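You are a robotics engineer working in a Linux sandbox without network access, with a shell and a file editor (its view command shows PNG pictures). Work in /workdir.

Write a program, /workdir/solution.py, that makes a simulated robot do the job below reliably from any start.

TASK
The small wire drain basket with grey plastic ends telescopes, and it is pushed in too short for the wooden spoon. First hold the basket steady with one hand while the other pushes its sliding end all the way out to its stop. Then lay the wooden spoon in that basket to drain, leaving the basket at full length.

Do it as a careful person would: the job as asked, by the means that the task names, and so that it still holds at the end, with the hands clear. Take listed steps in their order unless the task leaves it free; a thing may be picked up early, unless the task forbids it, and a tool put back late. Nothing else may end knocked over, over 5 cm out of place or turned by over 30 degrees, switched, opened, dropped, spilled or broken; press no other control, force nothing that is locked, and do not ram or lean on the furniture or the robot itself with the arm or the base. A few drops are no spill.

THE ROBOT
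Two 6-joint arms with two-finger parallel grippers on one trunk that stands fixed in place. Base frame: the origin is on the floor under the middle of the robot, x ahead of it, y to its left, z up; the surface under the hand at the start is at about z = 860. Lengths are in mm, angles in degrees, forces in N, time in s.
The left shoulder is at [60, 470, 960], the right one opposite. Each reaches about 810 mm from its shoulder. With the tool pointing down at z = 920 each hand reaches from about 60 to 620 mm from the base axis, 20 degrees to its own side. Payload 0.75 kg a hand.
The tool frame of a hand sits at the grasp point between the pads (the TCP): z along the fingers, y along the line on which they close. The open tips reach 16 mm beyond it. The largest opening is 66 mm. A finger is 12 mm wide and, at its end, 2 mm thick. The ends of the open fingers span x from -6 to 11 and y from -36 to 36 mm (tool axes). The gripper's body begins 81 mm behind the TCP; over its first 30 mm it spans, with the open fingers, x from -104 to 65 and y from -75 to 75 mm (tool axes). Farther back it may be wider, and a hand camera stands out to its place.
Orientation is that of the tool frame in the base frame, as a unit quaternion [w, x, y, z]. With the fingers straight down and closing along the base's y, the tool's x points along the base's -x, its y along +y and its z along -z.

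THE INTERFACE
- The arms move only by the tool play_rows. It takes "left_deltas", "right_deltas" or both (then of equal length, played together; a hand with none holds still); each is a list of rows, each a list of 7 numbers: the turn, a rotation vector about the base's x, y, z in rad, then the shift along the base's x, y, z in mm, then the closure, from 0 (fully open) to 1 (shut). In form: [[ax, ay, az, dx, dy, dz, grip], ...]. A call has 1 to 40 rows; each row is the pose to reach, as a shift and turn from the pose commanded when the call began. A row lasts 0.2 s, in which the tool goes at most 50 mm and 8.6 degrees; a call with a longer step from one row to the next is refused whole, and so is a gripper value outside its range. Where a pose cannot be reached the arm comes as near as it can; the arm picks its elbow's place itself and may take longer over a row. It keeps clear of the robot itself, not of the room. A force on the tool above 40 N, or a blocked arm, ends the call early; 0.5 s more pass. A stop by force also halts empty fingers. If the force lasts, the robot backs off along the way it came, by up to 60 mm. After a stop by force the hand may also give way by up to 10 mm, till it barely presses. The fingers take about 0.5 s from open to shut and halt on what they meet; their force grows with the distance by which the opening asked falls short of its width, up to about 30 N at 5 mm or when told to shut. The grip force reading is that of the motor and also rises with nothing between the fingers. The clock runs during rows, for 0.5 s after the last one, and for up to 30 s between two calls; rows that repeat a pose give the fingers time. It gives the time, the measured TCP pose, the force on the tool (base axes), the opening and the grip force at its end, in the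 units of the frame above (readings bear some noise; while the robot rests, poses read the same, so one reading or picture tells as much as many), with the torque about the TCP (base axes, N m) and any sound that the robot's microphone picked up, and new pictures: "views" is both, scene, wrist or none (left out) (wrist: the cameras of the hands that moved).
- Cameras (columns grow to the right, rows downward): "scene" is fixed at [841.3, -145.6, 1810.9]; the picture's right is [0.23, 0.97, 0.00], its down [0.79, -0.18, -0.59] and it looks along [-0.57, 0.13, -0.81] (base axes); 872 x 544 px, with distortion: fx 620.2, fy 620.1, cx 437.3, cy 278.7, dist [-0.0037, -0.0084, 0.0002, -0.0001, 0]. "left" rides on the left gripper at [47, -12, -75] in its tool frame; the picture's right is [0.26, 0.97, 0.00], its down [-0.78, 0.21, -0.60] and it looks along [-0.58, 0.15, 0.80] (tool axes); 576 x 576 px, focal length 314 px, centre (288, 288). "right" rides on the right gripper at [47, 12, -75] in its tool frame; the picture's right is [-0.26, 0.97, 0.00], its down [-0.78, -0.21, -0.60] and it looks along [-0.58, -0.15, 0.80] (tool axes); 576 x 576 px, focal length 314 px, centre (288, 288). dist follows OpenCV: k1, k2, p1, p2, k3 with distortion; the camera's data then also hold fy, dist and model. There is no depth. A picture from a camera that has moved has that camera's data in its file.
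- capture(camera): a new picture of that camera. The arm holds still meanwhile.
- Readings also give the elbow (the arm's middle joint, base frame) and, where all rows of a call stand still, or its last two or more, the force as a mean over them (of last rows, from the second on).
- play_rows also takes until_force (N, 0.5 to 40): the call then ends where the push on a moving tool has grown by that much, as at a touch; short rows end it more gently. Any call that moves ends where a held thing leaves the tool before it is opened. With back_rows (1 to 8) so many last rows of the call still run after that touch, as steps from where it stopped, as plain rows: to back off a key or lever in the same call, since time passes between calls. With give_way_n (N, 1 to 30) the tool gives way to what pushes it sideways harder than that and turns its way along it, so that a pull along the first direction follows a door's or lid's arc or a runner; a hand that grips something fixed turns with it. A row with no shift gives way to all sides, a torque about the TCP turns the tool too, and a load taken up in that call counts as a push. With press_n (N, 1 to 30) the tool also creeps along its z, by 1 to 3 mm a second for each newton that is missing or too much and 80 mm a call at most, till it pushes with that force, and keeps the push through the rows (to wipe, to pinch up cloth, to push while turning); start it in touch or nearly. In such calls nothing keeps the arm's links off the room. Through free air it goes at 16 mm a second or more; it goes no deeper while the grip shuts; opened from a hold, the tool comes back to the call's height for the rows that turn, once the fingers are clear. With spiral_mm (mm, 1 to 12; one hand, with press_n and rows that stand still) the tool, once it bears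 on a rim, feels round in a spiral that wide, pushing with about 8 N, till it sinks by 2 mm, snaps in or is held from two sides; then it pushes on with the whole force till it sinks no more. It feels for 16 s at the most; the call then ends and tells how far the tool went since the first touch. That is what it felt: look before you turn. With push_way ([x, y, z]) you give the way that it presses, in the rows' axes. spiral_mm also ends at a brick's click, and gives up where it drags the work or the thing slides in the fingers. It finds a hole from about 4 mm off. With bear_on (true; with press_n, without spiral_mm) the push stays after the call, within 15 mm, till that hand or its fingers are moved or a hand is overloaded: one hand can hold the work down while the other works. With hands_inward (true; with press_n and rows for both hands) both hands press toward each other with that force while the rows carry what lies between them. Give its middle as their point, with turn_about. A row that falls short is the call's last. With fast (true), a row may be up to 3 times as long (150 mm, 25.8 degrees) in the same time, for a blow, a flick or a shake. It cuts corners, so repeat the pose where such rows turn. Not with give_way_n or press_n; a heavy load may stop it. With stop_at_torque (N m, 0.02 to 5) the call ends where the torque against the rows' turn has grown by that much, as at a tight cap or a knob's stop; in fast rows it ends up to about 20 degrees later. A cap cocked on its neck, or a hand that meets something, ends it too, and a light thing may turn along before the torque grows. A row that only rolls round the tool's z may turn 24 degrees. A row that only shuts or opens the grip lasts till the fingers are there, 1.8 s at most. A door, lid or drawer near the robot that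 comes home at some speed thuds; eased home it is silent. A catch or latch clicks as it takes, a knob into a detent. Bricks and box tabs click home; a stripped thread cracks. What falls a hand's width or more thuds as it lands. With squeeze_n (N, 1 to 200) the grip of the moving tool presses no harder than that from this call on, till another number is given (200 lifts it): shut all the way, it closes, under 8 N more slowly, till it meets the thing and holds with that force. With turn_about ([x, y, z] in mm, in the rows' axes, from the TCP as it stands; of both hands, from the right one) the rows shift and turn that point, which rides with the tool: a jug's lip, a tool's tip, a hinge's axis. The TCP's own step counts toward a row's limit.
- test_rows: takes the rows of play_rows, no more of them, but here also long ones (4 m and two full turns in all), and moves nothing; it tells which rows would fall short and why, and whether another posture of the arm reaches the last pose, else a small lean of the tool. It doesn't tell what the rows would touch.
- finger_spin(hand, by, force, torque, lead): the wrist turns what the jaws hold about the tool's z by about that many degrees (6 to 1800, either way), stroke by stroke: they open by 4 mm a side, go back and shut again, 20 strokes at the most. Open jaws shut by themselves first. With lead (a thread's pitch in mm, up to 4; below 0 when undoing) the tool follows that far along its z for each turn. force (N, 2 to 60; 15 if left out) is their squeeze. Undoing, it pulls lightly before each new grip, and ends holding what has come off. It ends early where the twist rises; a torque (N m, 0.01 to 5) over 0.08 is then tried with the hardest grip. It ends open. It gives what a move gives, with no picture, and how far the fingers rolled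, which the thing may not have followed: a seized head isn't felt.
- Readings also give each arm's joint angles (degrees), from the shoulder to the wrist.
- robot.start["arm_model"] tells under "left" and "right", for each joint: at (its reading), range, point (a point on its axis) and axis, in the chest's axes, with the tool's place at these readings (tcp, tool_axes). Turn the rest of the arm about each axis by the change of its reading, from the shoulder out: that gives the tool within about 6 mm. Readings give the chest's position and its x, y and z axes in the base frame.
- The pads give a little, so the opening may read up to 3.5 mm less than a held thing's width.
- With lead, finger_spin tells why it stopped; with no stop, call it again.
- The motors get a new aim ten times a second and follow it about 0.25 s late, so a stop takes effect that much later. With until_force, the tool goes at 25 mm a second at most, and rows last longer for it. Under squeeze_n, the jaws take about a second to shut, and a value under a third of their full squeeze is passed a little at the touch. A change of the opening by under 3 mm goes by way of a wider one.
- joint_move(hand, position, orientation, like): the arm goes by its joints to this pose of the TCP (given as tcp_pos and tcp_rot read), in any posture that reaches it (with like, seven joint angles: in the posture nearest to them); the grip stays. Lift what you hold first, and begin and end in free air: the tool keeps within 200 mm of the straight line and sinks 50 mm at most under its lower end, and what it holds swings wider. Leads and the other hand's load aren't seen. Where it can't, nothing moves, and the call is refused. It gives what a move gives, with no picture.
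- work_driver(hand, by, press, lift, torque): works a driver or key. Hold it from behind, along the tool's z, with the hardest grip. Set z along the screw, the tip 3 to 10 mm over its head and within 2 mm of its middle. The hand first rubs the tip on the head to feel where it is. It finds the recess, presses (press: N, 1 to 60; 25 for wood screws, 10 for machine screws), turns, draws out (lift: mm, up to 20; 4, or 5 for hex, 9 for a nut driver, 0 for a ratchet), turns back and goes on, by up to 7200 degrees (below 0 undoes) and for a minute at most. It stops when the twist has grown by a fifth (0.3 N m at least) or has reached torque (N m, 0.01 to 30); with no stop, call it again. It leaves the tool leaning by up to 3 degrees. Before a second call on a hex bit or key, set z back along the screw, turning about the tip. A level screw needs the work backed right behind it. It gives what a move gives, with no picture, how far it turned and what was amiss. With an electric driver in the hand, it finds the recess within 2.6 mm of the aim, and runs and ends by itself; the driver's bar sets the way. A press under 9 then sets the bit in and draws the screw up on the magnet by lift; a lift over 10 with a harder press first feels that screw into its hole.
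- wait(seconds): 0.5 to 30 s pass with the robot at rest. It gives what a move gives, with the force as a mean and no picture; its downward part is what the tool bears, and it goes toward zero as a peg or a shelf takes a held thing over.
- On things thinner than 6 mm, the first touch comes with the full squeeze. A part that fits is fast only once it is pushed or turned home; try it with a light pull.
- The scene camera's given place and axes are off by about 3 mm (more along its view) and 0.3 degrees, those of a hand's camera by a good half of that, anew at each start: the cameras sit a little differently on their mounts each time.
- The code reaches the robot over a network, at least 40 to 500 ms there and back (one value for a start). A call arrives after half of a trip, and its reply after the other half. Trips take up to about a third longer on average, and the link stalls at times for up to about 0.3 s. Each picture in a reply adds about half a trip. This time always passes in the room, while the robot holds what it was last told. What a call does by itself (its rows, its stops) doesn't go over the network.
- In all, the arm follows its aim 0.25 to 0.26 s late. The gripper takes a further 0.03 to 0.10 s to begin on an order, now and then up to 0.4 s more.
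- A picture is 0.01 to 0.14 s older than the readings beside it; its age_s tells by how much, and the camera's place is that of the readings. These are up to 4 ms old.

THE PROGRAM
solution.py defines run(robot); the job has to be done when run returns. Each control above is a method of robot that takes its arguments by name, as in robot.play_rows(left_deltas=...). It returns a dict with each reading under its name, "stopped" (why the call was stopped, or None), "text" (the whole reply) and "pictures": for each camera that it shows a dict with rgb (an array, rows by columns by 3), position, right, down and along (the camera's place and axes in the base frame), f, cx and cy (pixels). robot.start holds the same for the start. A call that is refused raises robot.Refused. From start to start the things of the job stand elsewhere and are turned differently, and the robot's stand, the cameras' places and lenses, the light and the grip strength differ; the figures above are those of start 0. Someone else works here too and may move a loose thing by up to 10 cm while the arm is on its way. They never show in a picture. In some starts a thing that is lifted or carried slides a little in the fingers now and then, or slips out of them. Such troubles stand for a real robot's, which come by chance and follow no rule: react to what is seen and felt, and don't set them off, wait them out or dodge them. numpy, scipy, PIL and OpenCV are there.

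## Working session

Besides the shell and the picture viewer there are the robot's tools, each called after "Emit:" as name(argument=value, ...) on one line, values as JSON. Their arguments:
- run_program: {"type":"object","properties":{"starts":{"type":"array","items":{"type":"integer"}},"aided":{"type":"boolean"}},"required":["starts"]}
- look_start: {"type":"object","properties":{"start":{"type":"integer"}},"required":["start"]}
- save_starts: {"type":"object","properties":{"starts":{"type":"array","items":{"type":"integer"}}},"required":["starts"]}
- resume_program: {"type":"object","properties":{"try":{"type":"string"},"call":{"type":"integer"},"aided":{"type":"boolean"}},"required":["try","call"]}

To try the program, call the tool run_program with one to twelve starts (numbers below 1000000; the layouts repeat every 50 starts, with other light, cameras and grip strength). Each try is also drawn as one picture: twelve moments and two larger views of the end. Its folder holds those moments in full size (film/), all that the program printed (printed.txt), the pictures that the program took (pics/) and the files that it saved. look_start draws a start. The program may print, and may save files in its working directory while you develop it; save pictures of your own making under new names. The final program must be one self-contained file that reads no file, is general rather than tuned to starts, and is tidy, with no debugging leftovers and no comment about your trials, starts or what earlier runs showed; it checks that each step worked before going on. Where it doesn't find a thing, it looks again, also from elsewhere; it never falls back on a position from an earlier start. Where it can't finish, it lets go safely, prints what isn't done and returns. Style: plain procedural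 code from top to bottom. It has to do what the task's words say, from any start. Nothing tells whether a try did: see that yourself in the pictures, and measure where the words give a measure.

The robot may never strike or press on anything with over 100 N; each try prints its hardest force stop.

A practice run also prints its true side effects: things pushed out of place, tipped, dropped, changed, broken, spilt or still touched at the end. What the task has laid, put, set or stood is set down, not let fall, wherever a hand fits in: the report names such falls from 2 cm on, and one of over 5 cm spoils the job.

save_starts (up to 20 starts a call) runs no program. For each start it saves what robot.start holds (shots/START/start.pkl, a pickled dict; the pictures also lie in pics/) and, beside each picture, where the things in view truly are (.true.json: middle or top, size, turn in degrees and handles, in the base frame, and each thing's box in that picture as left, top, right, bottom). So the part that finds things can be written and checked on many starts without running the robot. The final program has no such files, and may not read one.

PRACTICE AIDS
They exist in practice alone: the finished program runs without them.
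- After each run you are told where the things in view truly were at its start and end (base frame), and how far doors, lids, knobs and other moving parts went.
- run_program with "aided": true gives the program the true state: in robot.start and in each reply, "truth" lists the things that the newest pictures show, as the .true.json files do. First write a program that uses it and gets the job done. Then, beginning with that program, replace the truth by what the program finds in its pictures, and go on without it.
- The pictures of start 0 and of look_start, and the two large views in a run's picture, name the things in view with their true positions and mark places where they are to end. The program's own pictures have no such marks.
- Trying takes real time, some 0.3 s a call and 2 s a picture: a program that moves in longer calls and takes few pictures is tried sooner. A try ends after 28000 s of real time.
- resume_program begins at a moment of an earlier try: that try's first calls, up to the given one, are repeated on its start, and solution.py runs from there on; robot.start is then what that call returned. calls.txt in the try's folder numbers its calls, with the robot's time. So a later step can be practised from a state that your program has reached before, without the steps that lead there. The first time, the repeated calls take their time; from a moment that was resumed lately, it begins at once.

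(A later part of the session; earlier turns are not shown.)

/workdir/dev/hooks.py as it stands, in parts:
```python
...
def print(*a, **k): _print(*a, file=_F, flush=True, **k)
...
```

View /workdir/dev/fs46.png

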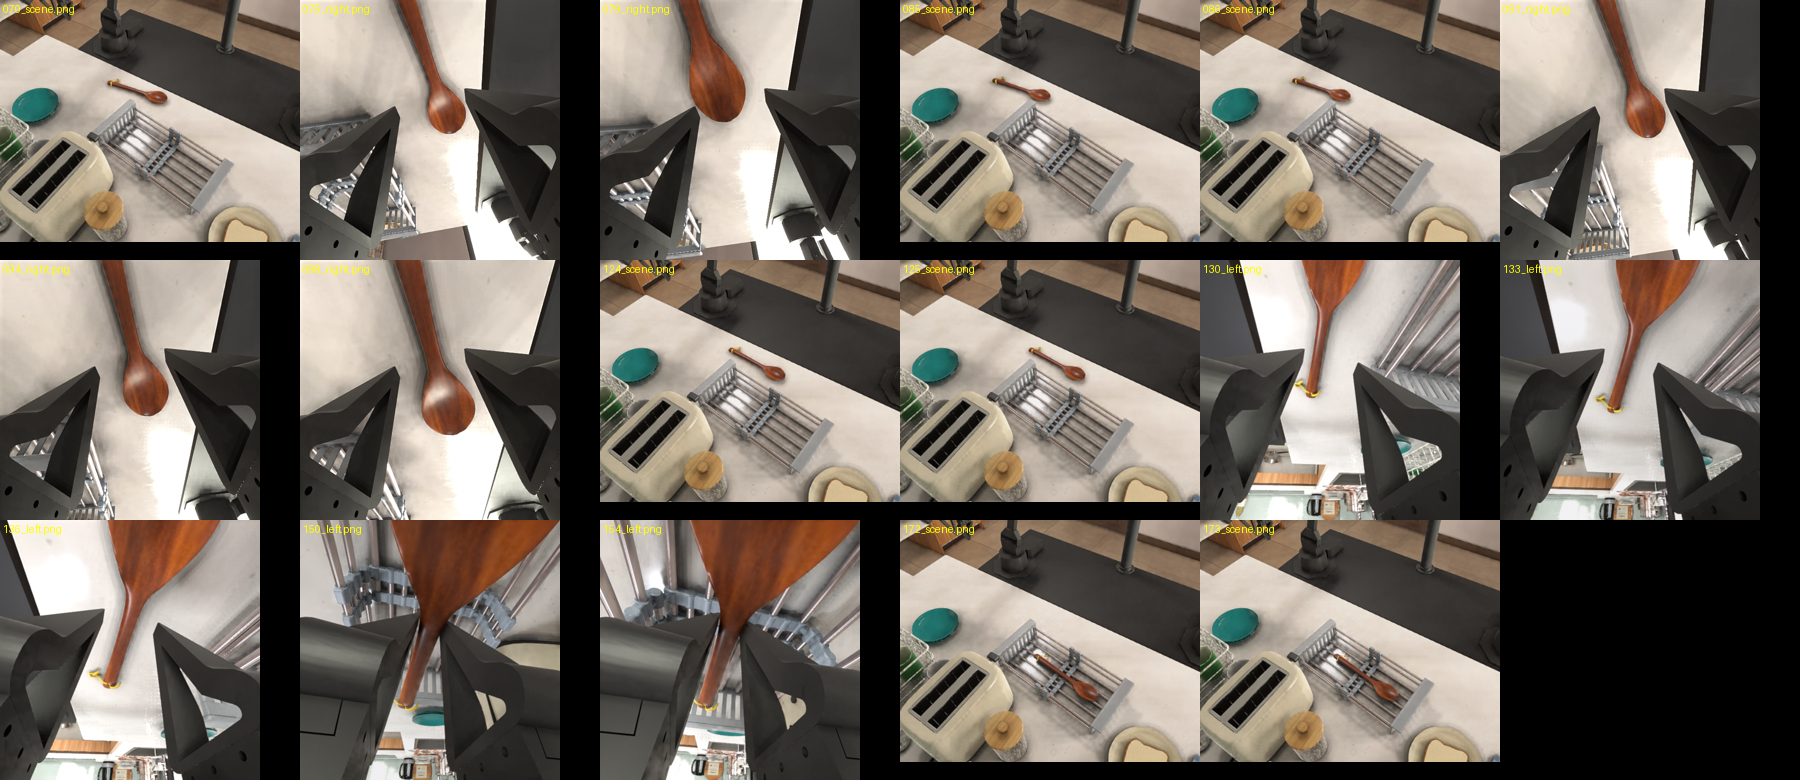

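View /workdir/dev/fs49.png

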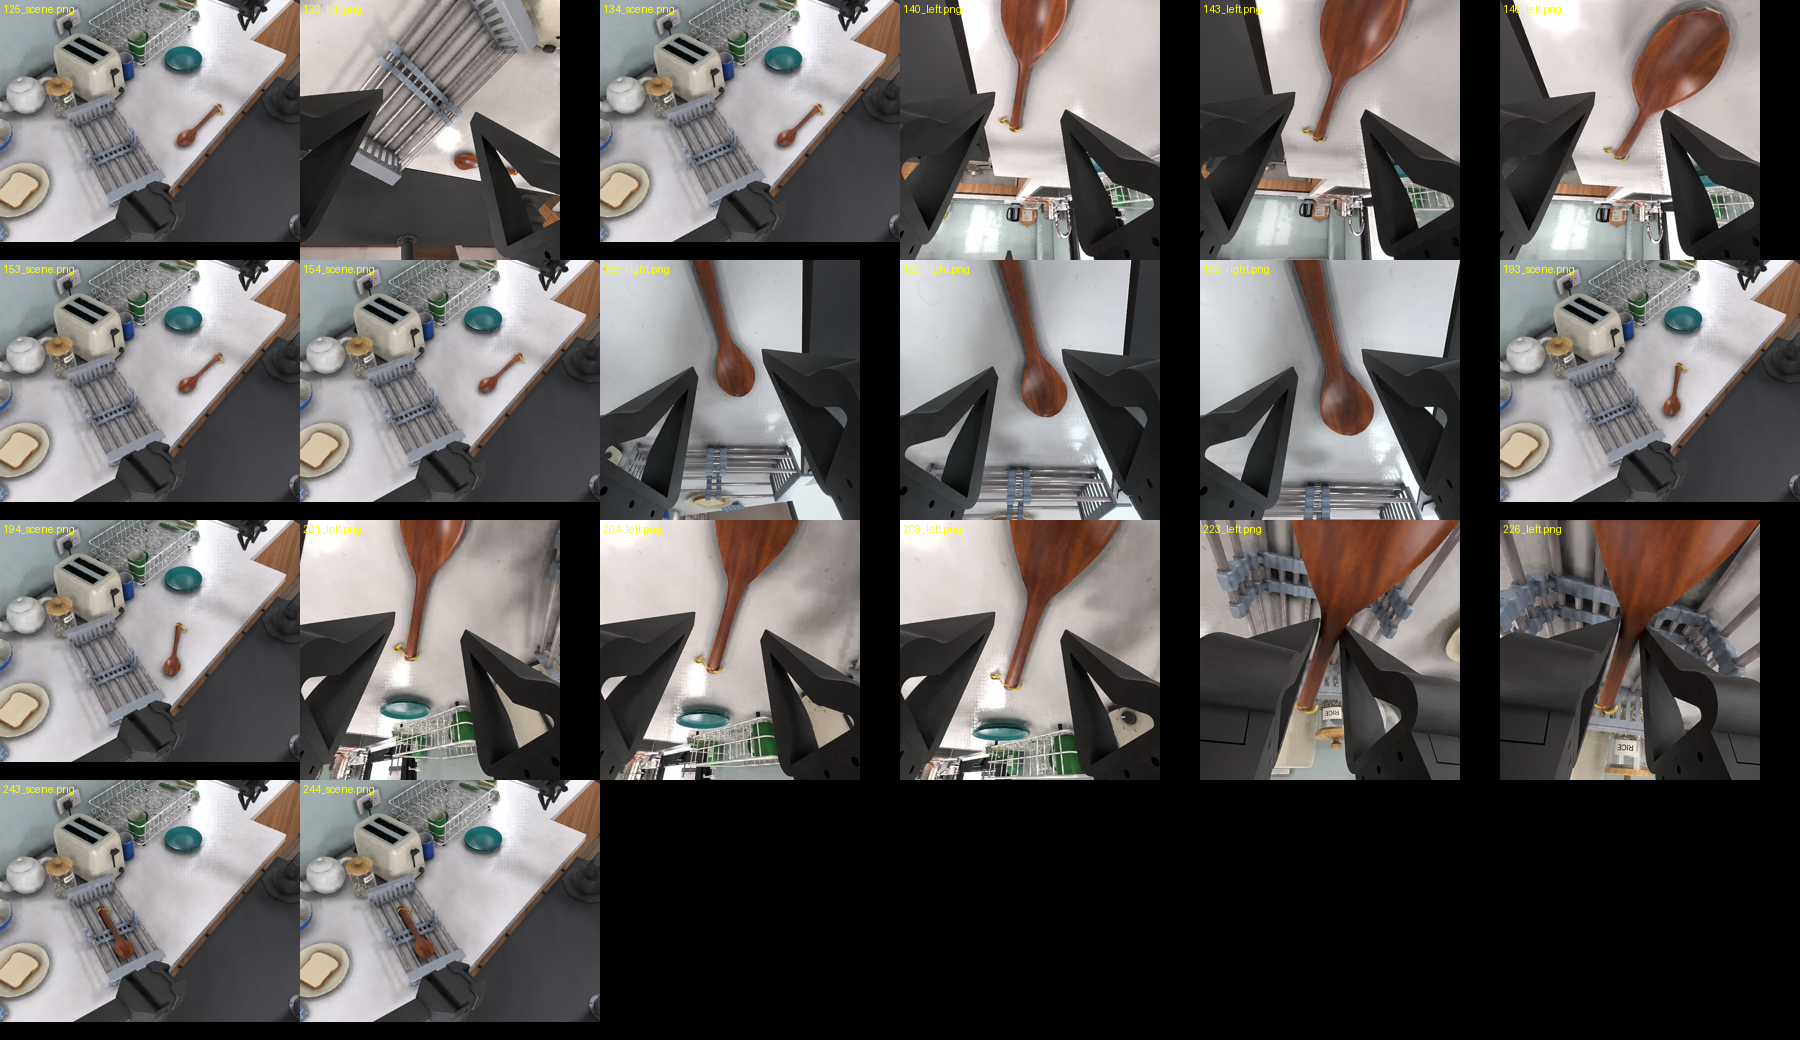

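Emit:
run_program(starts=[469,474,454,481,500,505,510,513,521,528,533,536], aided=false)

```text
start 469: the program ran to its end; ended at 335 s after 144 calls; force stops 0; side effects: none; picture: runs/041_start469/film.png
truly, at the start (base frame, mm): drain basket middle [411.0, 96.0, 900.0], turned -32.0 degrees; drain basket sliding end middle [495.0, 43.0, 894.0], slid to -0.0 (shut 0.0, open 110.0); wooden spoon middle [285.0, -213.0, 869.0], turned -44.0 degrees; drain basket top [447.0, 73.0, 871.0], turned -32.0 degrees; toaster browning dial middle [601.0, -160.0, 898.0], turned to 100.0 degrees (shut 0.0, open 250.0); toaster cancel button middle [605.0, -100.0, 898.0], slid to -0.0 (shut 0.0, open 2.0)
truly, at the end (base frame, mm): drain basket middle [375.0, 101.0, 900.0], turned -9.0 degrees; drain basket sliding end middle [581.0, 67.0, 894.0], slid to 110.0 (shut 0.0, open 110.0); wooden spoon middle [471.0, 84.0, 878.0], turned -10.0 degrees; drain basket top [416.0, 94.0, 871.0], turned -9.0 degrees; small plate middle [547.0, -500.0, 876.0], turned -160.0 degrees; small plate middle [548.0, -500.0, 870.0], turned 180.0 degrees; dishcloth middle [534.0, 530.0, 863.0]; slice of bread middle [580.0, 366.0, 873.0]; bread plate middle [580.0, 365.0, 870.0], turned 180.0 degrees
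truly, parts that move: drain basket sliding end slides from 0 (shut) to 110 (open) mm: -0 at the start, -0 to 110 on the way, 110 at the end; toaster browning dial turns from 0 (shut) to 250 (open) degrees: 100 at the start, 100 to 100 on the way, 100 at the end; toaster cancel button slides from 0 (shut) to 2 (open) mm: -0 at the start, -0 to -0 on the way, -0 at the end; toaster lever slides from 0 (shut) to 76 (open) mm: -0 at the start, -0 to -0 on the way, -0 at the end; tea drawer slides from 0 (shut) to 420 (open) mm: 0 at the start, 0 to 0 on the way, 0 at the end
Done.

start 474: the program ran to its end; ended at 579 s after 197 calls; force stops 0; side effects: none; picture: runs/041_start474/film.png
truly, at the start (base frame, mm): drain basket middle [378.0, 224.0, 900.0], turned -28.0 degrees; drain basket sliding end middle [466.0, 177.0, 894.0], slid to -0.0 (shut 0.0, open 110.0); wooden spoon middle [274.0, -185.0, 869.0], turned -74.0 degrees; drain basket top [415.0, 204.0, 871.0], turned -28.0 degrees; toaster browning dial middle [602.0, -10.0, 898.0], turned to 100.0 degrees (shut 0.0, open 250.0); toaster cancel button middle [605.0, 50.0, 898.0], slid to -0.0 (shut 0.0, open 2.0)
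truly, at the end (base frame, mm): drain basket middle [370.0, 242.0, 900.0], turned -6.0 degrees; drain basket sliding end middle [578.0, 221.0, 894.0], slid to 110.0 (shut 0.0, open 110.0); wooden spoon middle [467.0, 223.0, 877.0], turned -4.0 degrees; drain basket top [412.0, 238.0, 871.0], turned -6.0 degrees; small plate middle [547.0, -350.0, 876.0], turned -160.0 degrees; small plate middle [548.0, -350.0, 870.0], turned 180.0 degrees
truly, parts that move: drain basket sliding end slides from 0 (shut) to 110 (open) mm: -0 at the start, -0.2 to 110 on the way, 110 at the end; toaster browning dial turns from 0 (shut) to 250 (open) degrees: 100 at the start, 100 to 100 on the way, 100 at the end; toaster cancel button slides from 0 (shut) to 2 (open) mm: -0 at the start, -0 to -0 on the way, -0 at the end; toaster lever slides from 0 (shut) to 76 (open) mm: -0 at the start, -0 to -0 on the way, -0 at the end; tea drawer slides from 0 (shut) to 420 (open) mm: 0 at the start, 0 to 0 on the way, 0 at the end
Done.

start 454: the program ran to its end; ended at 350 s after 132 calls; force stops 0; side effects: none; picture: runs/041_start454/film.png
truly, at the start (base frame, mm): drain basket middle [465.0, 144.0, 900.0], turned -79.0 degrees; drain basket sliding end middle [484.0, 47.0, 894.0], slid to -0.0 (shut 0.0, open 110.0); wooden spoon middle [276.0, -114.0, 869.0], turned -90.0 degrees; drain basket top [473.0, 103.0, 871.0], turned -79.0 degrees; toaster browning dial middle [602.0, -60.0, 898.0], turned to 100.0 degrees (shut 0.0, open 250.0); toaster cancel button middle [605.0, 0.0, 898.0], slid to -0.0 (shut 0.0, open 2.0)
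truly, at the end (base frame, mm): drain basket middle [453.0, 160.0, 900.0], turned -79.0 degrees; drain basket sliding end middle [494.0, -45.0, 894.0], slid to 110.0 (shut 0.0, open 110.0); wooden spoon middle [465.0, 64.0, 877.0], turned -78.0 degrees; drain basket top [462.0, 119.0, 871.0], turned -79.0 degrees; slice of bread middle [580.0, 466.0, 873.0]; bread plate middle [580.0, 465.0, 870.0], turned 180.0 degrees; dishcloth middle [534.0, 630.0, 863.0]
truly, parts that move: drain basket sliding end slides from 0 (shut) to 110 (open) mm: -0 at the start, -0.2 to 110 on the way, 110 at the end; toaster browning dial turns from 0 (shut) to 250 (open) degrees: 100 at the start, 100 to 100 on the way, 100 at the end; toaster cancel button slides from 0 (shut) to 2 (open) mm: -0 at the start, -0 to -0 on the way, -0 at the end; toaster lever slides from 0 (shut) to 76 (open) mm: -0 at the start, -0 to -0 on the way, -0 at the end; tea drawer slides from 0 (shut) to 420 (open) mm: 0 at the start, 0 to 0 on the way, 0 at the end; cup drawer slides from 0 (shut) to 420 (open) mm: 0 at the start, 0 to 0 on the way, 0 at the end
Done.

start 481: the program ran to its end; ended at 378 s after 149 calls; force stops 0; side effects: none; picture: runs/041_start481/film.png
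truly, at the start (base frame, mm): drain basket middle [487.0, 139.0, 900.0], turned -127.0 degrees; drain basket sliding end middle [428.0, 59.0, 894.0], slid to -0.0 (shut 0.0, open 110.0); wooden spoon middle [311.0, -204.0, 869.0], turned -91.0 degrees; drain basket top [462.0, 105.0, 871.0], turned -127.0 degrees; toaster browning dial middle [651.0, -110.0, 898.0], turned to 100.0 degrees (shut 0.0, open 250.0); toaster cancel button middle [655.0, -50.0, 898.0], slid to -0.0 (shut 0.0, open 2.0)
truly, at the end (base frame, mm): drain basket middle [486.0, 136.0, 900.0], turned -128.0 degrees; drain basket sliding end middle [358.0, -29.0, 894.0], slid to 110.0 (shut 0.0, open 110.0); wooden spoon middle [416.0, 28.0, 878.0], turned -116.0 degrees; drain basket top [460.0, 103.0, 871.0], turned -128.0 degrees; small plate middle [597.0, -450.0, 876.0], turned -160.0 degrees; small plate middle [598.0, -450.0, 870.0], turned 180.0 degrees; dishcloth middle [584.0, 580.0, 863.0]; slice of bread middle [630.0, 416.0, 873.0]; bread plate middle [630.0, 415.0, 870.0], turned 180.0 degrees
truly, parts that move: drain basket sliding end slides from 0 (shut) to 110 (open) mm: -0 at the start, -0 to 110 on the way, 110 at the end; toaster browning dial turns from 0 (shut) to 250 (open) degrees: 100 at the start, 100 to 100 on the way, 100 at the end; toaster cancel button slides from 0 (shut) to 2 (open) mm: -0 at the start, -0 to -0 on the way, -0 at the end; tea drawer slides from 0 (shut) to 420 (open) mm: 0 at the start, 0 to 0 on the way, 0 at the end; toaster lever slides from 0 (shut) to 76 (open) mm: -0 at the start, -0 to -0 on the way, -0 at the end
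Done.

start 500: the program ran to its end; ended at 248 s after 98 calls; force stops 0; side effects: none; picture: runs/041_start500/film.png
truly, at the start (base frame, mm): drain basket middle [451.0, 157.0, 900.0], turned 104.0 degrees; drain basket sliding end middle [427.0, 253.0, 894.0], slid to -0.0 (shut 0.0, open 110.0); wooden spoon middle [246.0, -112.0, 869.0], turned -85.0 degrees; drain basket top [441.0, 198.0, 871.0], turned 104.0 degrees; small plate middle [547.0, -400.0, 876.0], turned -160.0 degrees; small plate middle [548.0, -400.0, 870.0], turned 180.0 degrees
truly, at the end (base frame, mm): drain basket middle [444.0, 160.0, 900.0], turned 110.0 degrees; drain basket sliding end middle [373.0, 357.0, 894.0], slid to 110.0 (shut 0.0, open 110.0); wooden spoon middle [408.0, 254.0, 876.0], turned -69.0 degrees; drain basket top [430.0, 200.0, 871.0], turned 110.0 degrees; small plate middle [547.0, -400.0, 876.0], turned -160.0 degrees; small plate middle [548.0, -400.0, 870.0], turned 180.0 degrees
truly, parts that move: drain basket sliding end slides from 0 (shut) to 110 (open) mm: -0 at the start, -0.3 to 110 on the way, 110 at the end; toaster cancel button slides from 0 (shut) to 2 (open) mm: -0 at the start, -0 to -0 on the way, -0 at the end; toaster browning dial turns from 0 (shut) to 250 (open) degrees: 100 at the start, 100 to 100 on the way, 100 at the end; toaster lever slides from 0 (shut) to 76 (open) mm: -0 at the start, -0 to -0 on the way, -0 at the end; tea drawer slides from 0 (shut) to 420 (open) mm: 0 at the start, 0 to 0 on the way, 0 at the end
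Done.

start 505: the program ran to its end; ended at 406 s after 161 calls; force stops 0; side effects: none; picture: runs/041_start505/film.png
truly, at the start (base frame, mm): drain basket middle [506.0, 232.0, 900.0], turned -106.0 degrees; drain basket sliding end middle [479.0, 136.0, 894.0], slid to -0.0 (shut 0.0, open 110.0); wooden spoon middle [303.0, 7.0, 869.0], turned -105.0 degrees; drain basket top [495.0, 191.0, 871.0], turned -106.0 degrees; toaster browning dial middle [652.0, -10.0, 898.0], turned to 100.0 degrees (shut 0.0, open 250.0); toaster cancel button middle [655.0, 50.0, 898.0], slid to -0.0 (shut 0.0, open 2.0)
truly, at the end (base frame, mm): drain basket middle [505.0, 219.0, 900.0], turned -106.0 degrees; drain basket sliding end middle [447.0, 19.0, 894.0], slid to 110.0 (shut 0.0, open 110.0); wooden spoon middle [473.0, 122.0, 879.0], turned -101.0 degrees; drain basket top [494.0, 179.0, 871.0], turned -106.0 degrees; small plate middle [597.0, -350.0, 876.0], turned -160.0 degrees; small plate middle [598.0, -350.0, 870.0], turned 180.0 degrees
truly, parts that move: drain basket sliding end slides from 0 (shut) to 110 (open) mm: -0 at the start, -1.8 to 110 on the way, 110 at the end; toaster browning dial turns from 0 (shut) to 250 (open) degrees: 100 at the start, 100 to 100 on the way, 100 at the end; toaster cancel button slides from 0 (shut) to 2 (open) mm: -0 at the start, -0 to -0 on the way, -0 at the end; tea drawer slides from 0 (shut) to 420 (open) mm: 0 at the start, 0 to 0 on the way, 0 at the end; toaster lever slides from 0 (shut) to 76 (open) mm: -0 at the start, -0 to -0 on the way, -0 at the end; cup drawer slides from 0 (shut) to 420 (open) mm: 0 at the start, 0 to 0 on the way, 0 at the end
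Done.

start 510: the program ran to its end; ended at 253 s after 101 calls; force stops 0; side effects: none; picture: runs/041_start510/film.png
truly, at the start (base frame, mm): drain basket middle [441.0, 130.0, 900.0], turned -105.0 degrees; drain basket sliding end middle [415.0, 34.0, 894.0], slid to -0.0 (shut 0.0, open 110.0); wooden spoon middle [237.0, -135.0, 869.0], turned -97.0 degrees; drain basket top [430.0, 89.0, 871.0], turned -105.0 degrees; toaster browning dial middle [602.0, -110.0, 898.0], turned to 100.0 degrees (shut 0.0, open 250.0); toaster cancel button middle [605.0, -50.0, 898.0], slid to -0.0 (shut 0.0, open 2.0)
truly, at the end (base frame, mm): drain basket middle [437.0, 126.0, 900.0], turned -105.0 degrees; drain basket sliding end middle [382.0, -76.0, 894.0], slid to 110.0 (shut 0.0, open 110.0); wooden spoon middle [410.0, 36.0, 879.0], turned -101.0 degrees; drain basket top [426.0, 85.0, 871.0], turned -105.0 degrees; dishcloth middle [534.0, 581.0, 863.0]; slice of bread middle [580.0, 416.0, 873.0]; bread plate middle [580.0, 415.0, 870.0], turned 180.0 degrees; small plate middle [547.0, -450.0, 876.0], turned -160.0 degrees; small plate middle [548.0, -450.0, 870.0], turned 180.0 degrees
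truly, parts that move: drain basket sliding end slides from 0 (shut) to 110 (open) mm: -0 at the start, -0.1 to 110 on the way, 110 at the end; toaster browning dial turns from 0 (shut) to 250 (open) degrees: 100 at the start, 100 to 100 on the way, 100 at the end; toaster cancel button slides from 0 (shut) to 2 (open) mm: -0 at the start, -0 to -0 on the way, -0 at the end; toaster lever slides from 0 (shut) to 76 (open) mm: -0 at the start, -0 to -0 on the way, -0 at the end; tea drawer slides from 0 (shut) to 420 (open) mm: 0 at the start, 0 to 0 on the way, 0 at the end
Done.

start 513: the program ran to its end; ended at 336 s after 134 calls; force stops 0; side effects: none; picture: runs/041_start513/film.png
truly, at the start (base frame, mm): drain basket middle [488.0, 25.0, 900.0], turned 88.0 degrees; drain basket sliding end middle [491.0, 124.0, 894.0], slid to -0.0 (shut 0.0, open 110.0); wooden spoon middle [289.0, -106.0, 869.0], turned -100.0 degrees; drain basket top [489.0, 67.0, 871.0], turned 88.0 degrees; small plate middle [547.0, -400.0, 876.0], turned -160.0 degrees; small plate middle [548.0, -400.0, 870.0], turned 180.0 degrees
truly, at the end (base frame, mm): drain basket middle [487.0, 43.0, 900.0], turned 87.0 degrees; drain basket sliding end middle [498.0, 252.0, 894.0], slid to 110.0 (shut 0.0, open 110.0); wooden spoon middle [501.0, 143.0, 877.0], turned -85.0 degrees; drain basket top [489.0, 86.0, 871.0], turned 87.0 degrees; slice of bread middle [580.0, 466.0, 873.0]; bread plate middle [580.0, 465.0, 870.0], turned 180.0 degrees; dishcloth middle [534.0, 631.0, 863.0]
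truly, parts that move: drain basket sliding end slides from 0 (shut) to 110 (open) mm: -0 at the start, -0.1 to 110 on the way, 110 at the end; toaster cancel button slides from 0 (shut) to 2 (open) mm: -0 at the start, -0 to -0 on the way, -0 at the end; toaster lever slides from 0 (shut) to 76 (open) mm: -0 at the start, -0 to -0 on the way, -0 at the end; toaster browning dial turns from 0 (shut) to 250 (open) degrees: 100 at the start, 100 to 100 on the way, 100 at the end; tea drawer slides from 0 (shut) to 420 (open) mm: 0 at the start, 0 to 0 on the way, 0 at the end
Done.

start 521: the program ran to its end; ended at 224 s after 99 calls; force stops 0; side effects: none; picture: runs/041_start521/film.png
truly, at the start (base frame, mm): drain basket middle [460.0, 31.0, 900.0], turned 103.0 degrees; drain basket sliding end middle [438.0, 127.0, 894.0], slid to -0.0 (shut 0.0, open 110.0); wooden spoon middle [267.0, -91.0, 869.0], turned -94.0 degrees; drain basket top [451.0, 72.0, 871.0], turned 103.0 degrees; small plate middle [547.0, -350.0, 876.0], turned -160.0 degrees; small plate middle [548.0, -350.0, 870.0], turned 180.0 degrees; toaster cancel button middle [605.0, 50.0, 898.0], slid to -0.0 (shut 0.0, open 2.0)
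truly, at the end (base frame, mm): drain basket middle [449.0, 36.0, 900.0], turned 103.0 degrees; drain basket sliding end middle [401.0, 240.0, 894.0], slid to 110.0 (shut 0.0, open 110.0); wooden spoon middle [423.0, 132.0, 876.0], turned -76.0 degrees; drain basket top [439.0, 77.0, 871.0], turned 103.0 degrees; small plate middle [547.0, -350.0, 876.0], turned -160.0 degrees; slice of bread middle [580.0, 516.0, 873.0]; small plate middle [548.0, -350.0, 870.0], turned 180.0 degrees; bread plate middle [580.0, 515.0, 870.0], turned 180.0 degrees
truly, parts that move: drain basket sliding end slides from 0 (shut) to 110 (open) mm: -0 at the start, -0.2 to 110 on the way, 110 at the end; toaster cancel button slides from 0 (shut) to 2 (open) mm: -0 at the start, -0 to -0 on the way, -0 at the end; toaster lever slides from 0 (shut) to 76 (open) mm: -0 at the start, -0 to -0 on the way, -0 at the end; toaster browning dial turns from 0 (shut) to 250 (open) degrees: 100 at the start, 100 to 100 on the way, 100 at the end
Done.

start 528: the program ran to its end; ended at 376 s after 160 calls; force stops 0; side effects: none; picture: runs/041_start528/film.png
truly, at the start (base frame, mm): drain basket middle [447.0, 5.0, 900.0], turned -76.0 degrees; drain basket sliding end middle [471.0, -91.0, 894.0], slid to -0.0 (shut 0.0, open 110.0); wooden spoon middle [276.0, -164.0, 869.0], turned -90.0 degrees; drain basket top [457.0, -36.0, 871.0], turned -76.0 degrees; dishcloth middle [534.0, 580.0, 863.0]; slice of bread middle [580.0, 416.0, 873.0]; bread plate middle [580.0, 415.0, 870.0], turned 180.0 degrees; toaster browning dial middle [601.0, -110.0, 898.0], turned to 100.0 degrees (shut 0.0, open 250.0); toaster cancel button middle [605.0, -50.0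, 898.0], slid to -0.0 (shut 0.0, open 2.0); small plate middle [547.0, -450.0, 876.0], turned -160.0 degrees; small plate middle [548.0, -450.0, 870.0], turned 180.0 degrees
truly, at the end (base frame, mm): drain basket middle [447.0, 18.0, 900.0], turned -76.0 degrees; drain basket sliding end middle [496.0, -185.0, 894.0], slid to 110.0 (shut 0.0, open 110.0); wooden spoon middle [458.0, -97.0, 879.0], turned -82.0 degrees; drain basket top [457.0, -23.0, 871.0], turned -76.0 degrees; small plate middle [547.0, -450.0, 876.0], turned -160.0 degrees; small plate middle [548.0, -450.0, 870.0], turned 180.0 degrees; dishcloth middle [534.0, 580.0, 863.0]
truly, parts that move: drain basket sliding end slides from 0 (shut) to 110 (open) mm: -0 at the start, -0.5 to 110 on the way, 110 at the end; toaster browning dial turns from 0 (shut) to 250 (open) degrees: 100 at the start, 100 to 100 on the way, 100 at the end; toaster cancel button slides from 0 (shut) to 2 (open) mm: -0 at the start, -0 to -0 on the way, -0 at the end; toaster lever slides from 0 (shut) to 76 (open) mm: -0 at the start, -0 to -0 on the way, -0 at the end; tea drawer slides from 0 (shut) to 420 (open) mm: 0 at the start, 0 to 0 on the way, 0 at the end; cup drawer slides from 0 (shut) to 420 (open) mm: 0 at the start, 0 to 0 on the way, 0 at the end; cutlery drawer slides from 0 (shut) to 420 (open) mm: 0 at the start, 0 to 0 on the way, 0 at the end
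Done.

start 533: the program ran to its end; ended at 241 s after 96 calls; force stops 0; side effects: none; picture: runs/041_start533/film.png
truly, at the start (base frame, mm): drain basket middle [454.0, 230.0, 900.0], turned -91.0 degrees; drain basket sliding end middle [452.0, 131.0, 894.0], slid to -0.0 (shut 0.0, open 110.0); wooden spoon middle [276.0, -114.0, 869.0], turned -90.0 degrees; drain basket top [453.0, 188.0, 871.0], turned -91.0 degrees; toaster browning dial middle [602.0, -60.0, 898.0], turned to 100.0 degrees (shut 0.0, open 250.0); toaster cancel button middle [605.0, 0.0, 898.0], slid to -0.0 (shut 0.0, open 2.0)
truly, at the end (base frame, mm): drain basket middle [451.0, 227.0, 900.0], turned -92.0 degrees; drain basket sliding end middle [444.0, 18.0, 894.0], slid to 110.0 (shut 0.0, open 110.0); wooden spoon middle [454.0, 128.0, 880.0], turned -86.0 degrees; drain basket top [449.0, 185.0, 871.0], turned -92.0 degrees; slice of bread middle [580.0, 466.0, 873.0]; bread plate middle [580.0, 465.0, 870.0], turned 180.0 degrees; dishcloth middle [534.0, 630.0, 863.0]
truly, parts that move: drain basket sliding end slides from 0 (shut) to 110 (open) mm: -0 at the start, -0.2 to 110 on the way, 110 at the end; toaster browning dial turns from 0 (shut) to 250 (open) degrees: 100 at the start, 100 to 100 on the way, 100 at the end; toaster cancel button slides from 0 (shut) to 2 (open) mm: -0 at the start, -0 to -0 on the way, -0 at the end; toaster lever slides from 0 (shut) to 76 (open) mm: -0 at the start, -0 to -0 on the way, -0 at the end; tea drawer slides from 0 (shut) to 420 (open) mm: 0 at the start, 0 to 0 on the way, 0 at the end
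Done.

start 536: the program ran to its end; ended at 463 s after 149 calls; force stops 0; side effects: none; picture: runs/041_start536/film.png
truly, at the start (base frame, mm): drain basket middle [510.0, 117.0, 900.0], turned -90.0 degrees; drain basket sliding end middle [510.0, 18.0, 894.0], slid to -0.0 (shut 0.0, open 110.0); wooden spoon middle [347.0, -108.0, 869.0], turned -98.0 degrees; drain basket top [510.0, 75.0, 871.0], turned -90.0 degrees; toaster browning dial middle [652.0, -60.0, 898.0], turned to 100.0 degrees (shut 0.0, open 250.0); small plate middle [597.0, -400.0, 876.0], turned -160.0 degrees
truly, at the end (base frame, mm): drain basket middle [500.0, 86.0, 900.0], turned -95.0 degrees; drain basket sliding end middle [482.0, -122.0, 894.0], slid to 110.0 (shut 0.0, open 110.0); wooden spoon middle [475.0, -40.0, 878.0], turned -98.0 degrees; drain basket top [496.0, 44.0, 871.0], turned -95.0 degrees; small plate middle [597.0, -400.0, 876.0], turned -160.0 degrees; small plate middle [598.0, -400.0, 870.0], turned 180.0 degrees
truly, parts that move: drain basket sliding end slides from 0 (shut) to 110 (open) mm: -0 at the start, -0.4 to 110 on the way, 110 at the end; toaster browning dial turns from 0 (shut) to 250 (open) degrees: 100 at the start, 100 to 100 on the way, 100 at the end; toaster cancel button slides from 0 (shut) to 2 (open) mm: -0 at the start, -0 to -0 on the way, -0 at the end; toaster lever slides from 0 (shut) to 76 (open) mm: -0 at the start, -0 to -0 on the way, -0 at the end; tea drawer slides from 0 (shut) to 420 (open) mm: 0 at the start, 0 to 0 on the way, 0 at the end
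Done.
```

```bash
cd /workdir && cmp solution.py runs/041_start536/solution.py && cmp solution.py runs/040_start40/solution.py && echo same && grep -nE "truth|open\(|note\(|import |print\(|\.save|sleep" solution.py; for s in 469 474 454 481 500 505 510 513 521 528 533 536; do echo "== $s"; python3 - $s <<'E'
import sys,glob,os
s=sys.argv[1]
pics=[os.path.basename(f)[4:-4] for f in sorted(glob.glob(f'runs/041_start{s}/pics/*.png'))][3:]
last=0;out=[];k=0
for l in open(f'runs/041_start{s}/calls.txt'):
    w=l.split()
    t=float(w[1])
    if w[3]=='capture':
        out.append({'scene':'S','left':'L','right':'R'}[pics[k]]); k+=1
    else: out.append('%.1f'%(t-last))
    last=t
txt=' '.join(out)
print(txt.replace(' S S ','\n  S S '))
E
done
python3 - <<'E'
from PIL import Image, ImageDraw
import glob
ss=[469,474,454,481,500,505,510,513,521,528,533,536]
out=Image.new('RGB',(4*480,3*300))
for i,s in enumerate(ss):
    m=Image.open(sorted(glob.glob(f'/workdir/runs/041_start{s}/film/*.png'))[-1]).convert('RGB').resize((480,300))
    ImageDraw.Draw(m).text((400,3),str(s),fill=(255,255,0)); out.paste(m,((i%4)*480,(i//4)*300))
out.save('/workdir/dev/ends_041.png')
E
```

```text
same
6:import itertools
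8:import cv2
9:import numpy as np
10:from scipy.spatial.transform import Rotation
1391:    print("Done." if undone is None else "Not done: " + undone)
== 469
4.6 0.9 4.1 0.9
  S S 8.4 1.1 R 5.1 1.1 16.5 1.1 R 4.5 0.9 R 2.9 0.9 R 3.4 1.9 3.3 1.3 8.1 0.9 L 5.5 1.1 L 3.4 3.5 1.1 2.7 2.9 1.3 1.3 1.3 1.3 1.5 1.7 1.9 1.3 7.8 1.0 1.3 1.8 6.4 1.2 S 12.2 0.9 L 4.9 0.9 S 12.3 3.6 0.9 R 4.2 0.8 R 3.2 1.1 R 3.8 1.2 1.1 1.1 1.1 1.1 1.1 0.9 1.5 2.1 2.4 0.9 1.7 0.9 1.1 1.3 1.1 1.1 1.1 0.8 1.3 1.3 1.1 2.7 1.4 4.6 0.9
  S S 10.8 8.6 0.9 L 4.0 1.4 L 3.9 0.9 L 5.2 1.1 1.1 1.1 1.1 1.1 0.9 1.8 2.2 4.5 0.9 1.1 1.0 L 3.6 0.9 L 3.2 1.0 1.2 1.1 1.1 1.1 1.1 0.9 1.3 1.3 1.3 2.7 1.3 7.6 0.9
  S S 7.6 0.9 L 4.8 1.0
== 474
5.3 1.3 4.7 1.1
  S S 11.4 1.1 L 8.4 1.1 28.1 1.0 L 4.0 1.3 L 18.1 4.3 1.1
  S S 15.2 1.1 L 3.8 1.1 L 2.9 1.0 L 4.5 1.1 2.3 7.6 1.4 2.4 5.7 1.1
  S S 9.5 1.1 L 6.3 1.4 12.6 1.3 R 5.0 1.3 R 3.3 1.1 R 3.9 2.3 5.8 1.1 L 4.2 1.1 L 4.7 2.9 3.1 3.0 1.5 1.5 1.5 1.5 1.5 1.9 2.3 3.0 6.7 1.1 1.5 2.5 8.2 1.0 S 17.3 1.1 L 8.2 1.1 S 12.3 4.4 1.1 R 4.9 1.3 R 3.5 1.1 R 4.3 1.3 1.3 1.3 1.3 1.3 1.1 1.5 2.3 2.5 1.1 1.9 1.3 1.3 1.3 1.3 1.3 1.1 1.5 1.5 1.5 2.9 1.5 5.7 1.1
  S S 11.3 8.8 1.1 1.1 L 3.7 1.1 L 3.3 1.1 L 4.6 1.3 1.3 1.3 1.3 1.3 1.3 1.1 1.5 2.6 2.3 1.5 1.9 2.1 1.9 8.0 1.1
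  S S 11.3 8.4 1.1 L 3.6 1.1 L 3.7 1.1 L 3.9 1.3 1.3 1.3 1.3 1.3 1.1 1.5 2.3 6.5 1.1 1.1 1.2 L 5.2 1.1 L 4.6 1.3 1.3 1.3 1.3 1.1 1.9 1.5 1.9 2.7 1.9 5.7 1.1 S S
== 454
4.6 1.0 7.9 0.8
  S S 12.6 1.2 1.1 R 8.7 1.1 1.0 9.8 0.9 L 4.3 1.0 L 18.9 6.6 0.9
  S S 14.7 0.8 L 3.9 0.8 L 2.5 0.8 L 3.4 2.0 4.2 1.3 2.0 6.7 0.8
  S S 12.6 1.2 0.8 R 8.8 1.4 0.8 6.6 1.1 L 3.5 1.1 L 2.4 0.8 L 3.1 2.2 8.7 1.8 0.9 R 4.4 1.0 R 2.8 2.9 2.8 3.2 1.2 1.2 1.3 1.2 1.7 1.8 8.7 1.7 1.0 1.2 2.3 3.0 0.8 S 12.3 0.8 L 7.0 1.1 S 10.7 5.6 0.9 L 3.0 0.9 L 3.5 0.8 L 3.5 1.1 1.1 1.0 1.1 1.0 0.8 1.2 2.3 4.0 0.8 0.9 1.0 L 3.5 0.9 L 5.5 0.9 1.0 1.0 0.9 1.3 1.2 1.2 2.3 1.2 4.5 1.0 S S
== 481
4.2 1.0 4.3 0.9
  S S 12.7 4.3 0.8 R 3.5 1.1 R 15.8 1.3 4.1 0.8
  S S 13.2 4.3 1.0 R 3.4 0.9 R 3.2 1.0 R 4.2 1.1 1.0 1.0 1.1 1.2 0.8 1.3 2.0 3.7 0.9 1.6 1.1 1.0 1.1 1.0 1.1 0.8 1.2 1.3 1.2 2.7 1.3 3.4 1.1
  S S 11.0 1.0 R 7.3 1.0 18.1 1.1 1.0 L 4.7 0.8 L 3.8 0.9 L 4.4 1.8 5.7 0.9 R 3.0 1.1 R 2.0 2.5 0.8 3.1 2.8 1.3 1.3 1.2 1.2 1.7 2.0 5.8 0.8 1.3 2.0 4.1 0.8 S 14.7 0.9 L 7.3 0.8 S 9.3 3.3 1.0 R 3.3 0.8 R 3.3 0.9 R 3.3 1.0 1.1 1.0 1.1 0.8 1.3 2.0 4.7 1.0 1.1 0.9 R 4.4 0.8 R 16.8 1.1 1.0 1.1 1.0 0.8 1.1 1.2 1.3 2.4 1.3 5.5 0.8
  S S 10.3 1.0 L 7.0 1.1
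== 500
3.0 1.1 1.3 1.3
  S S 7.3 1.0 L 3.5 1.0 18.5 1.1 R 3.6 1.1 R 3.4 1.2 R 4.0 1.1 2.3 1.7 7.4 1.2 L 4.0 1.3 L 3.4 2.9 1.1 3.4 3.1 1.4 1.5 1.5 1.5 1.9 2.3 2.1 7.3 1.1 1.4 2.4 7.8 1.1 S 10.2 1.1 L 4.6 1.0 S 13.5 8.0 1.2 1.3 L 3.8 1.1 L 3.9 1.1 L 4.2 1.3 1.5 1.3 1.4 1.3 1.1 1.6 2.5 5.8 1.0 1.1 1.3 L 4.4 1.1 L 5.3 1.3 1.2 1.3 1.3 1.0 1.5 1.5 2.3 2.7 1.9 4.7 1.0 S S
== 505
3.6 0.9 4.9 1.2
  S S 11.5 5.6 0.8 L 3.7 1.1 L 4.6 0.9 L 5.1 1.1 1.3 1.1 1.0 1.1 0.9 1.3 2.7 1.3 1.3 1.3 1.7 1.3 5.7 0.9
  S S 8.9 1.1 L 5.0 0.9 22.2 0.9 L 3.7 1.1 L 18.6 3.8 1.0
  S S 10.0 1.1 L 4.3 1.1 L 3.3 0.9 L 3.8 1.1 1.7 6.5 0.9 1.3 2.1 4.0 0.8
  S S 9.0 0.9 L 5.2 1.0 26.0 1.0 L 3.0 0.9 L 2.7 0.9 L 3.4 1.1 1.7 1.9 0.9 5.4 0.9 R 3.2 0.9 R 2.5 2.5 3.3 2.9 1.3 1.3 1.4 1.3 1.4 1.2 1.8 2.6 4.4 1.1 1.7 2.3 3.9 0.9 S 8.8 0.9 L 4.9 0.9 S 9.8 5.6 1.0 L 3.4 1.0 L 3.7 0.9 L 3.7 1.1 1.1 1.1 1.1 0.9 1.4 2.1 4.4 1.2 0.9 1.1 L 3.8 0.9 L 4.1 1.0 1.3 1.1 1.1 0.9 1.7 1.3 1.3 2.3 1.3 4.6 1.1 S S
== 510
4.3 0.8 4.3 0.8
  S S 9.5 0.7 R 4.9 1.0 7.4 0.8 L 3.5 1.0 L 2.8 0.7 L 4.3 2.2 6.5 0.9 R 3.7 0.8 R 2.7 2.2 0.8 3.0 2.8 1.2 1.1 1.2 1.2 1.5 2.0 6.5 0.8 1.2 2.0 3.2 0.7 S 15.2 0.9 L 7.1 1.0 S 12.2 6.4 1.0 1.0 L 4.1 0.8 L 3.5 0.8 L 3.7 1.0 1.0 1.0 1.0 1.0 0.7 1.2 2.0 4.7 0.7 1.0 0.8 L 4.7 0.8 L 21.0 0.8 1.0 1.0 0.9 1.0 0.8 2.0 1.2 1.2 2.3 1.6 4.7 1.0
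  S S 10.2 0.7 L 7.1 1.0
== 513
3.3 0.9 3.9 0.9
  S S 9.1 0.8 L 6.2 0.8 12.1 1.1 1.0 R 3.4 0.7 R 20.0 8.6 1.6 1.0
  S S 16.4 1.9 0.8 R 4.0 0.8 R 2.5 0.7 R 3.6 1.8 5.2 0.9 1.2 1.9 8.7 1.4 0.7
  S S 9.3 0.7 L 6.2 1.0 13.1 0.8 1.0 R 3.8 0.8 R 3.0 0.9 R 3.1 2.0 6.8 0.8 L 3.7 0.7 L 2.9 2.3 0.8 2.9 3.0 1.2 1.1 1.2 1.1 1.7 2.0 1.3 7.3 0.8 1.1 2.0 8.6 1.4 0.7 S 8.4 0.8 L 4.7 0.7 S 11.5 6.0 1.0 L 2.9 1.0 L 2.7 1.0 L 3.9 1.1 1.0 0.9 0.8 1.2 2.1 4.9 0.9 0.8 0.7 L 3.5 0.9 L 4.9 1.0 0.9 1.0 0.9 0.8 1.0 1.1 1.2 2.3 1.3 4.6 0.8 S S
== 521
3.6 1.0 1.1 0.9
  S S 7.3 1.0 L 3.5 0.9 12.2 1.0 1.1 R 3.6 1.0 R 2.1 0.8 R 3.1 2.1 6.5 1.1 L 3.9 0.8 L 3.8 2.7 0.9 3.1 2.8 1.3 1.2 1.3 1.3 1.7 2.0 1.5 6.7 0.9 1.3 2.0 7.2 0.8 S 15.0 0.8 L 6.8 0.8 S 12.0 5.9 1.0 L 3.5 1.0 L 3.6 0.8 L 3.0 0.9 1.2 1.3 1.1 1.0 1.3 0.8 1.3 2.3 3.9 0.9 1.1 0.9 L 3.6 1.0 L 5.3 0.8 1.1 1.0 1.1 1.1 1.1 0.9 1.7 1.4 1.2 2.5 1.3 3.9 1.2 S S
== 528
3.7 1.1 3.2 0.8
  S S 8.2 0.8 R 4.7 1.1 12.5 0.8 L 3.5 1.0 L 2.5 0.8 L 3.0 2.2 4.5 1.1 1.1 0.8 R 5.1 0.9 R 4.2 2.2 0.8 2.8 3.1 1.3 1.5 1.2 1.2 1.6 2.1 1.4 3.4 0.9 1.2 2.2 8.6 0.8 S 9.7 0.9 R 4.5 1.0 S 12.0 4.2 0.9 R 3.3 1.0 R 3.9 0.8 R 3.9 1.1 1.1 1.0 1.0 1.1 0.8 1.2 2.2 3.9 1.1 0.8 1.0 R 24.1 0.8 1.6 1.1 1.0 1.0 1.1 1.0 0.8 1.2 1.2 1.3 2.6 1.2 4.5 0.8
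  S S 14.6 0.9 L 3.3 1.0 L 3.7 0.8 L 3.7 2.2 3.9 1.2 2.2 8.5 0.8
  S S 10.4 4.7 1.0 R 4.6 0.9 R 3.9 0.8 R 4.7 1.1 1.0 1.0 1.0 1.1 0.8 1.2 2.2 4.0 1.0 0.8 1.1 R 4.4 0.8 R 4.9 0.8 1.0 1.0 1.3 1.0 1.0 1.0 0.8 1.3 1.2 1.0 2.2 1.3 4.4 1.0 S S
== 533
3.8 1.0 6.5 0.9
  S S 8.0 0.9 L 5.0 1.1 14.3 0.9 L 5.6 0.9 L 4.6 0.9 L 3.9 2.0 8.2 0.9 R 3.3 0.8 R 3.3 2.7 2.9 3.1 1.2 1.3 1.2 1.3 1.3 1.6 2.3 8.1 0.8 1.3 2.1 2.9 0.8 S 9.6 0.9 L 4.8 1.1 S 10.8 6.3 1.0 1.1 L 3.6 1.1 L 3.7 1.1 L 4.2 1.0 1.3 1.2 1.1 1.1 0.8 1.8 2.0 4.7 0.9 1.3 0.9 L 5.2 1.1 L 22.7 1.0 1.1 1.0 1.1 1.1 0.8 1.3 1.2 1.3 2.4 1.3 4.5 1.0 S S
== 536
4.4 1.2 3.9 1.4
  S S 10.5 1.1 R 7.5 1.1 7.0 1.1 L 4.2 1.4 1.1 L 22.0 3.9 1.4
  S S 8.7 1.2 R 4.8 1.3 23.0 1.3 L 3.5 1.2 L 3.3 1.1 L 3.4 2.4 4.5 1.5 1.5 2.3 7.2 1.1
  S S 10.9 1.1 R 7.3 1.1 13.6 1.1 L 4.4 1.1 L 2.8 1.2 L 3.2 2.4 1.9 1.3 5.0 1.3 1.4 R 4.5 1.1 R 3.4 2.6 3.3 3.1 1.6 1.5 1.5 1.6 1.5 1.9 2.5 3.8 1.1 1.6 2.3 7.6 1.1 S 13.6 1.1 R 7.5 1.1 S 7.7 1.1 R 4.7 1.2 18.3 4.6 1.2 R 4.1 1.1 R 3.7 1.1 R 4.7 1.3 1.4 1.4 1.3 1.4 1.1 1.5 2.4 4.5 1.3 1.5 1.3 R 3.6 1.2 R 20.6 1.2 1.3 1.3 1.5 1.3 1.1 1.5 1.5 1.6 2.7 1.5 5.7 1.4 S 13.7 1.1 R 7.6 1.3 S
```

View /workdir/dev/ends_041.png

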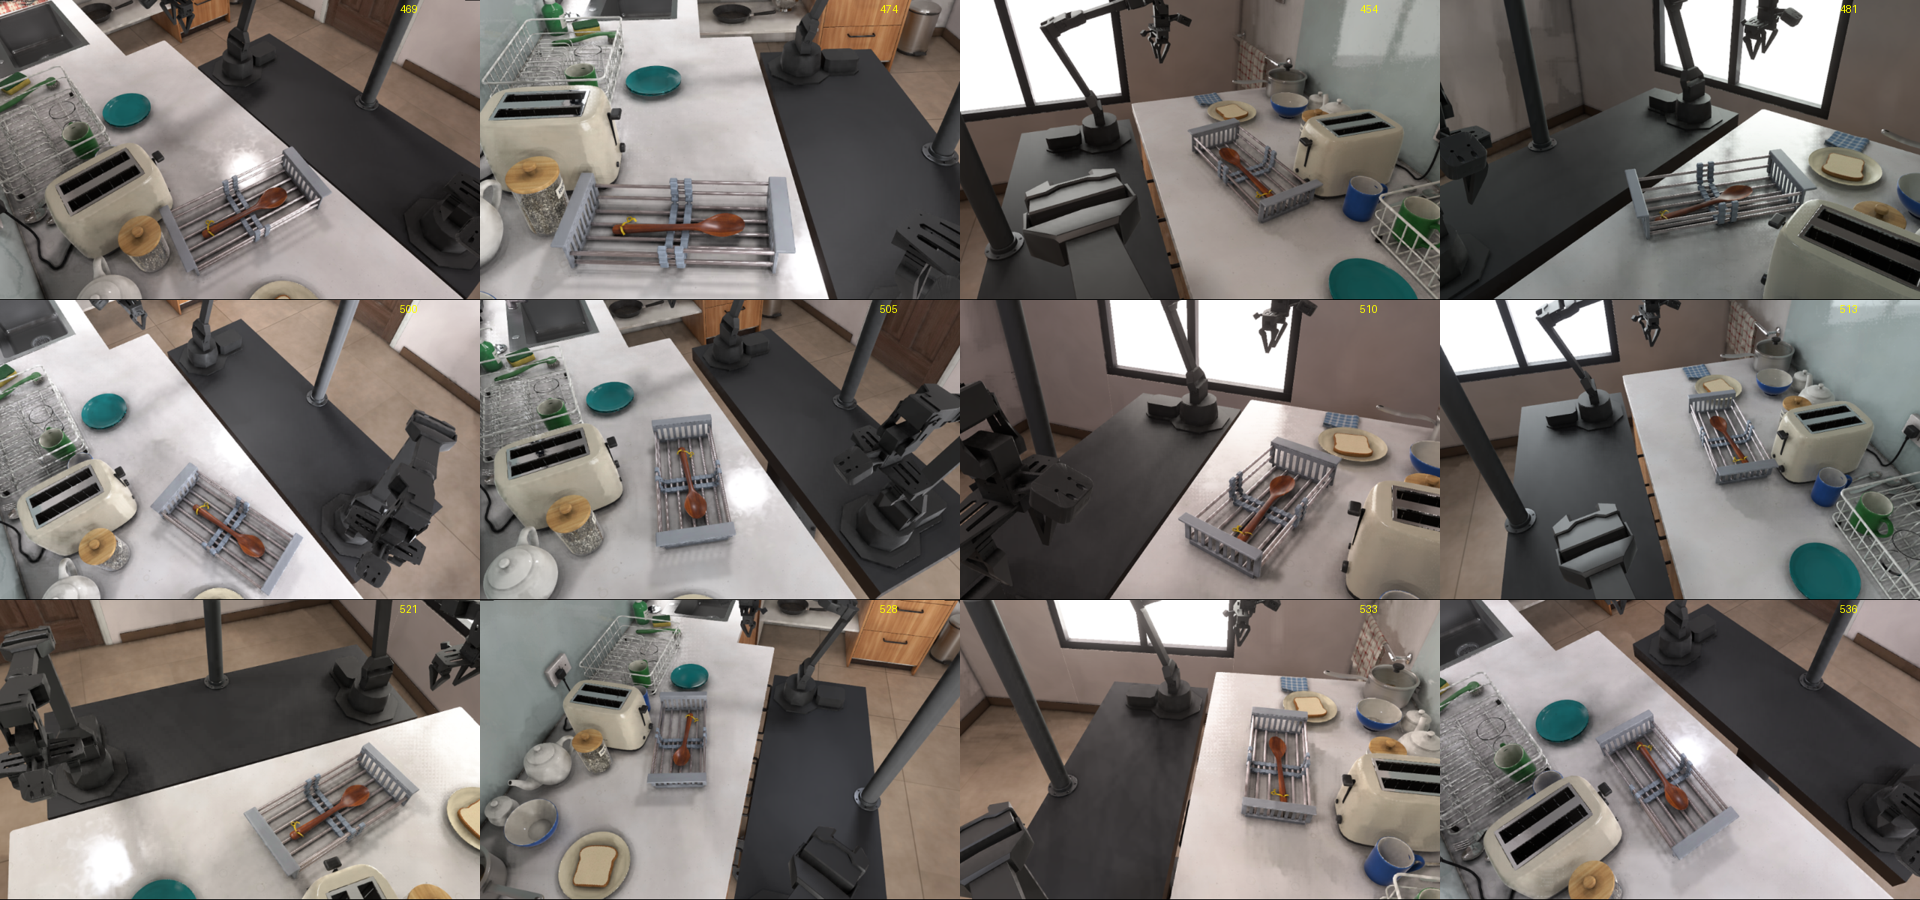

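```bash
cd /workdir && python3 - <<'E'
from PIL import Image, ImageDraw
import glob,os
out=Image.new('RGB',(7*280,3*220))
for r,s in enumerate((474,505,528)):
    fs=sorted(glob.glob(f'runs/041_start{s}/pics/*_scene.png'))
    keep=[f for i,f in enumerate(fs) if i and not (int(os.path.basename(f)[:3])-int(os.path.basename(fs[i-1])[:3])==1)]
    for i,f in enumerate(keep[-7:]):
        m=Image.open(f).convert('RGB').crop((100,60,716,544)).resize((280,220))
        ImageDraw.Draw(m).text((3,3),f'{s} '+os.path.basename(f),fill=(255,255,0)); out.paste(m,(i*280,r*220))
out.save('dev/slips_041.png')
E
```

```text
(no output)
```

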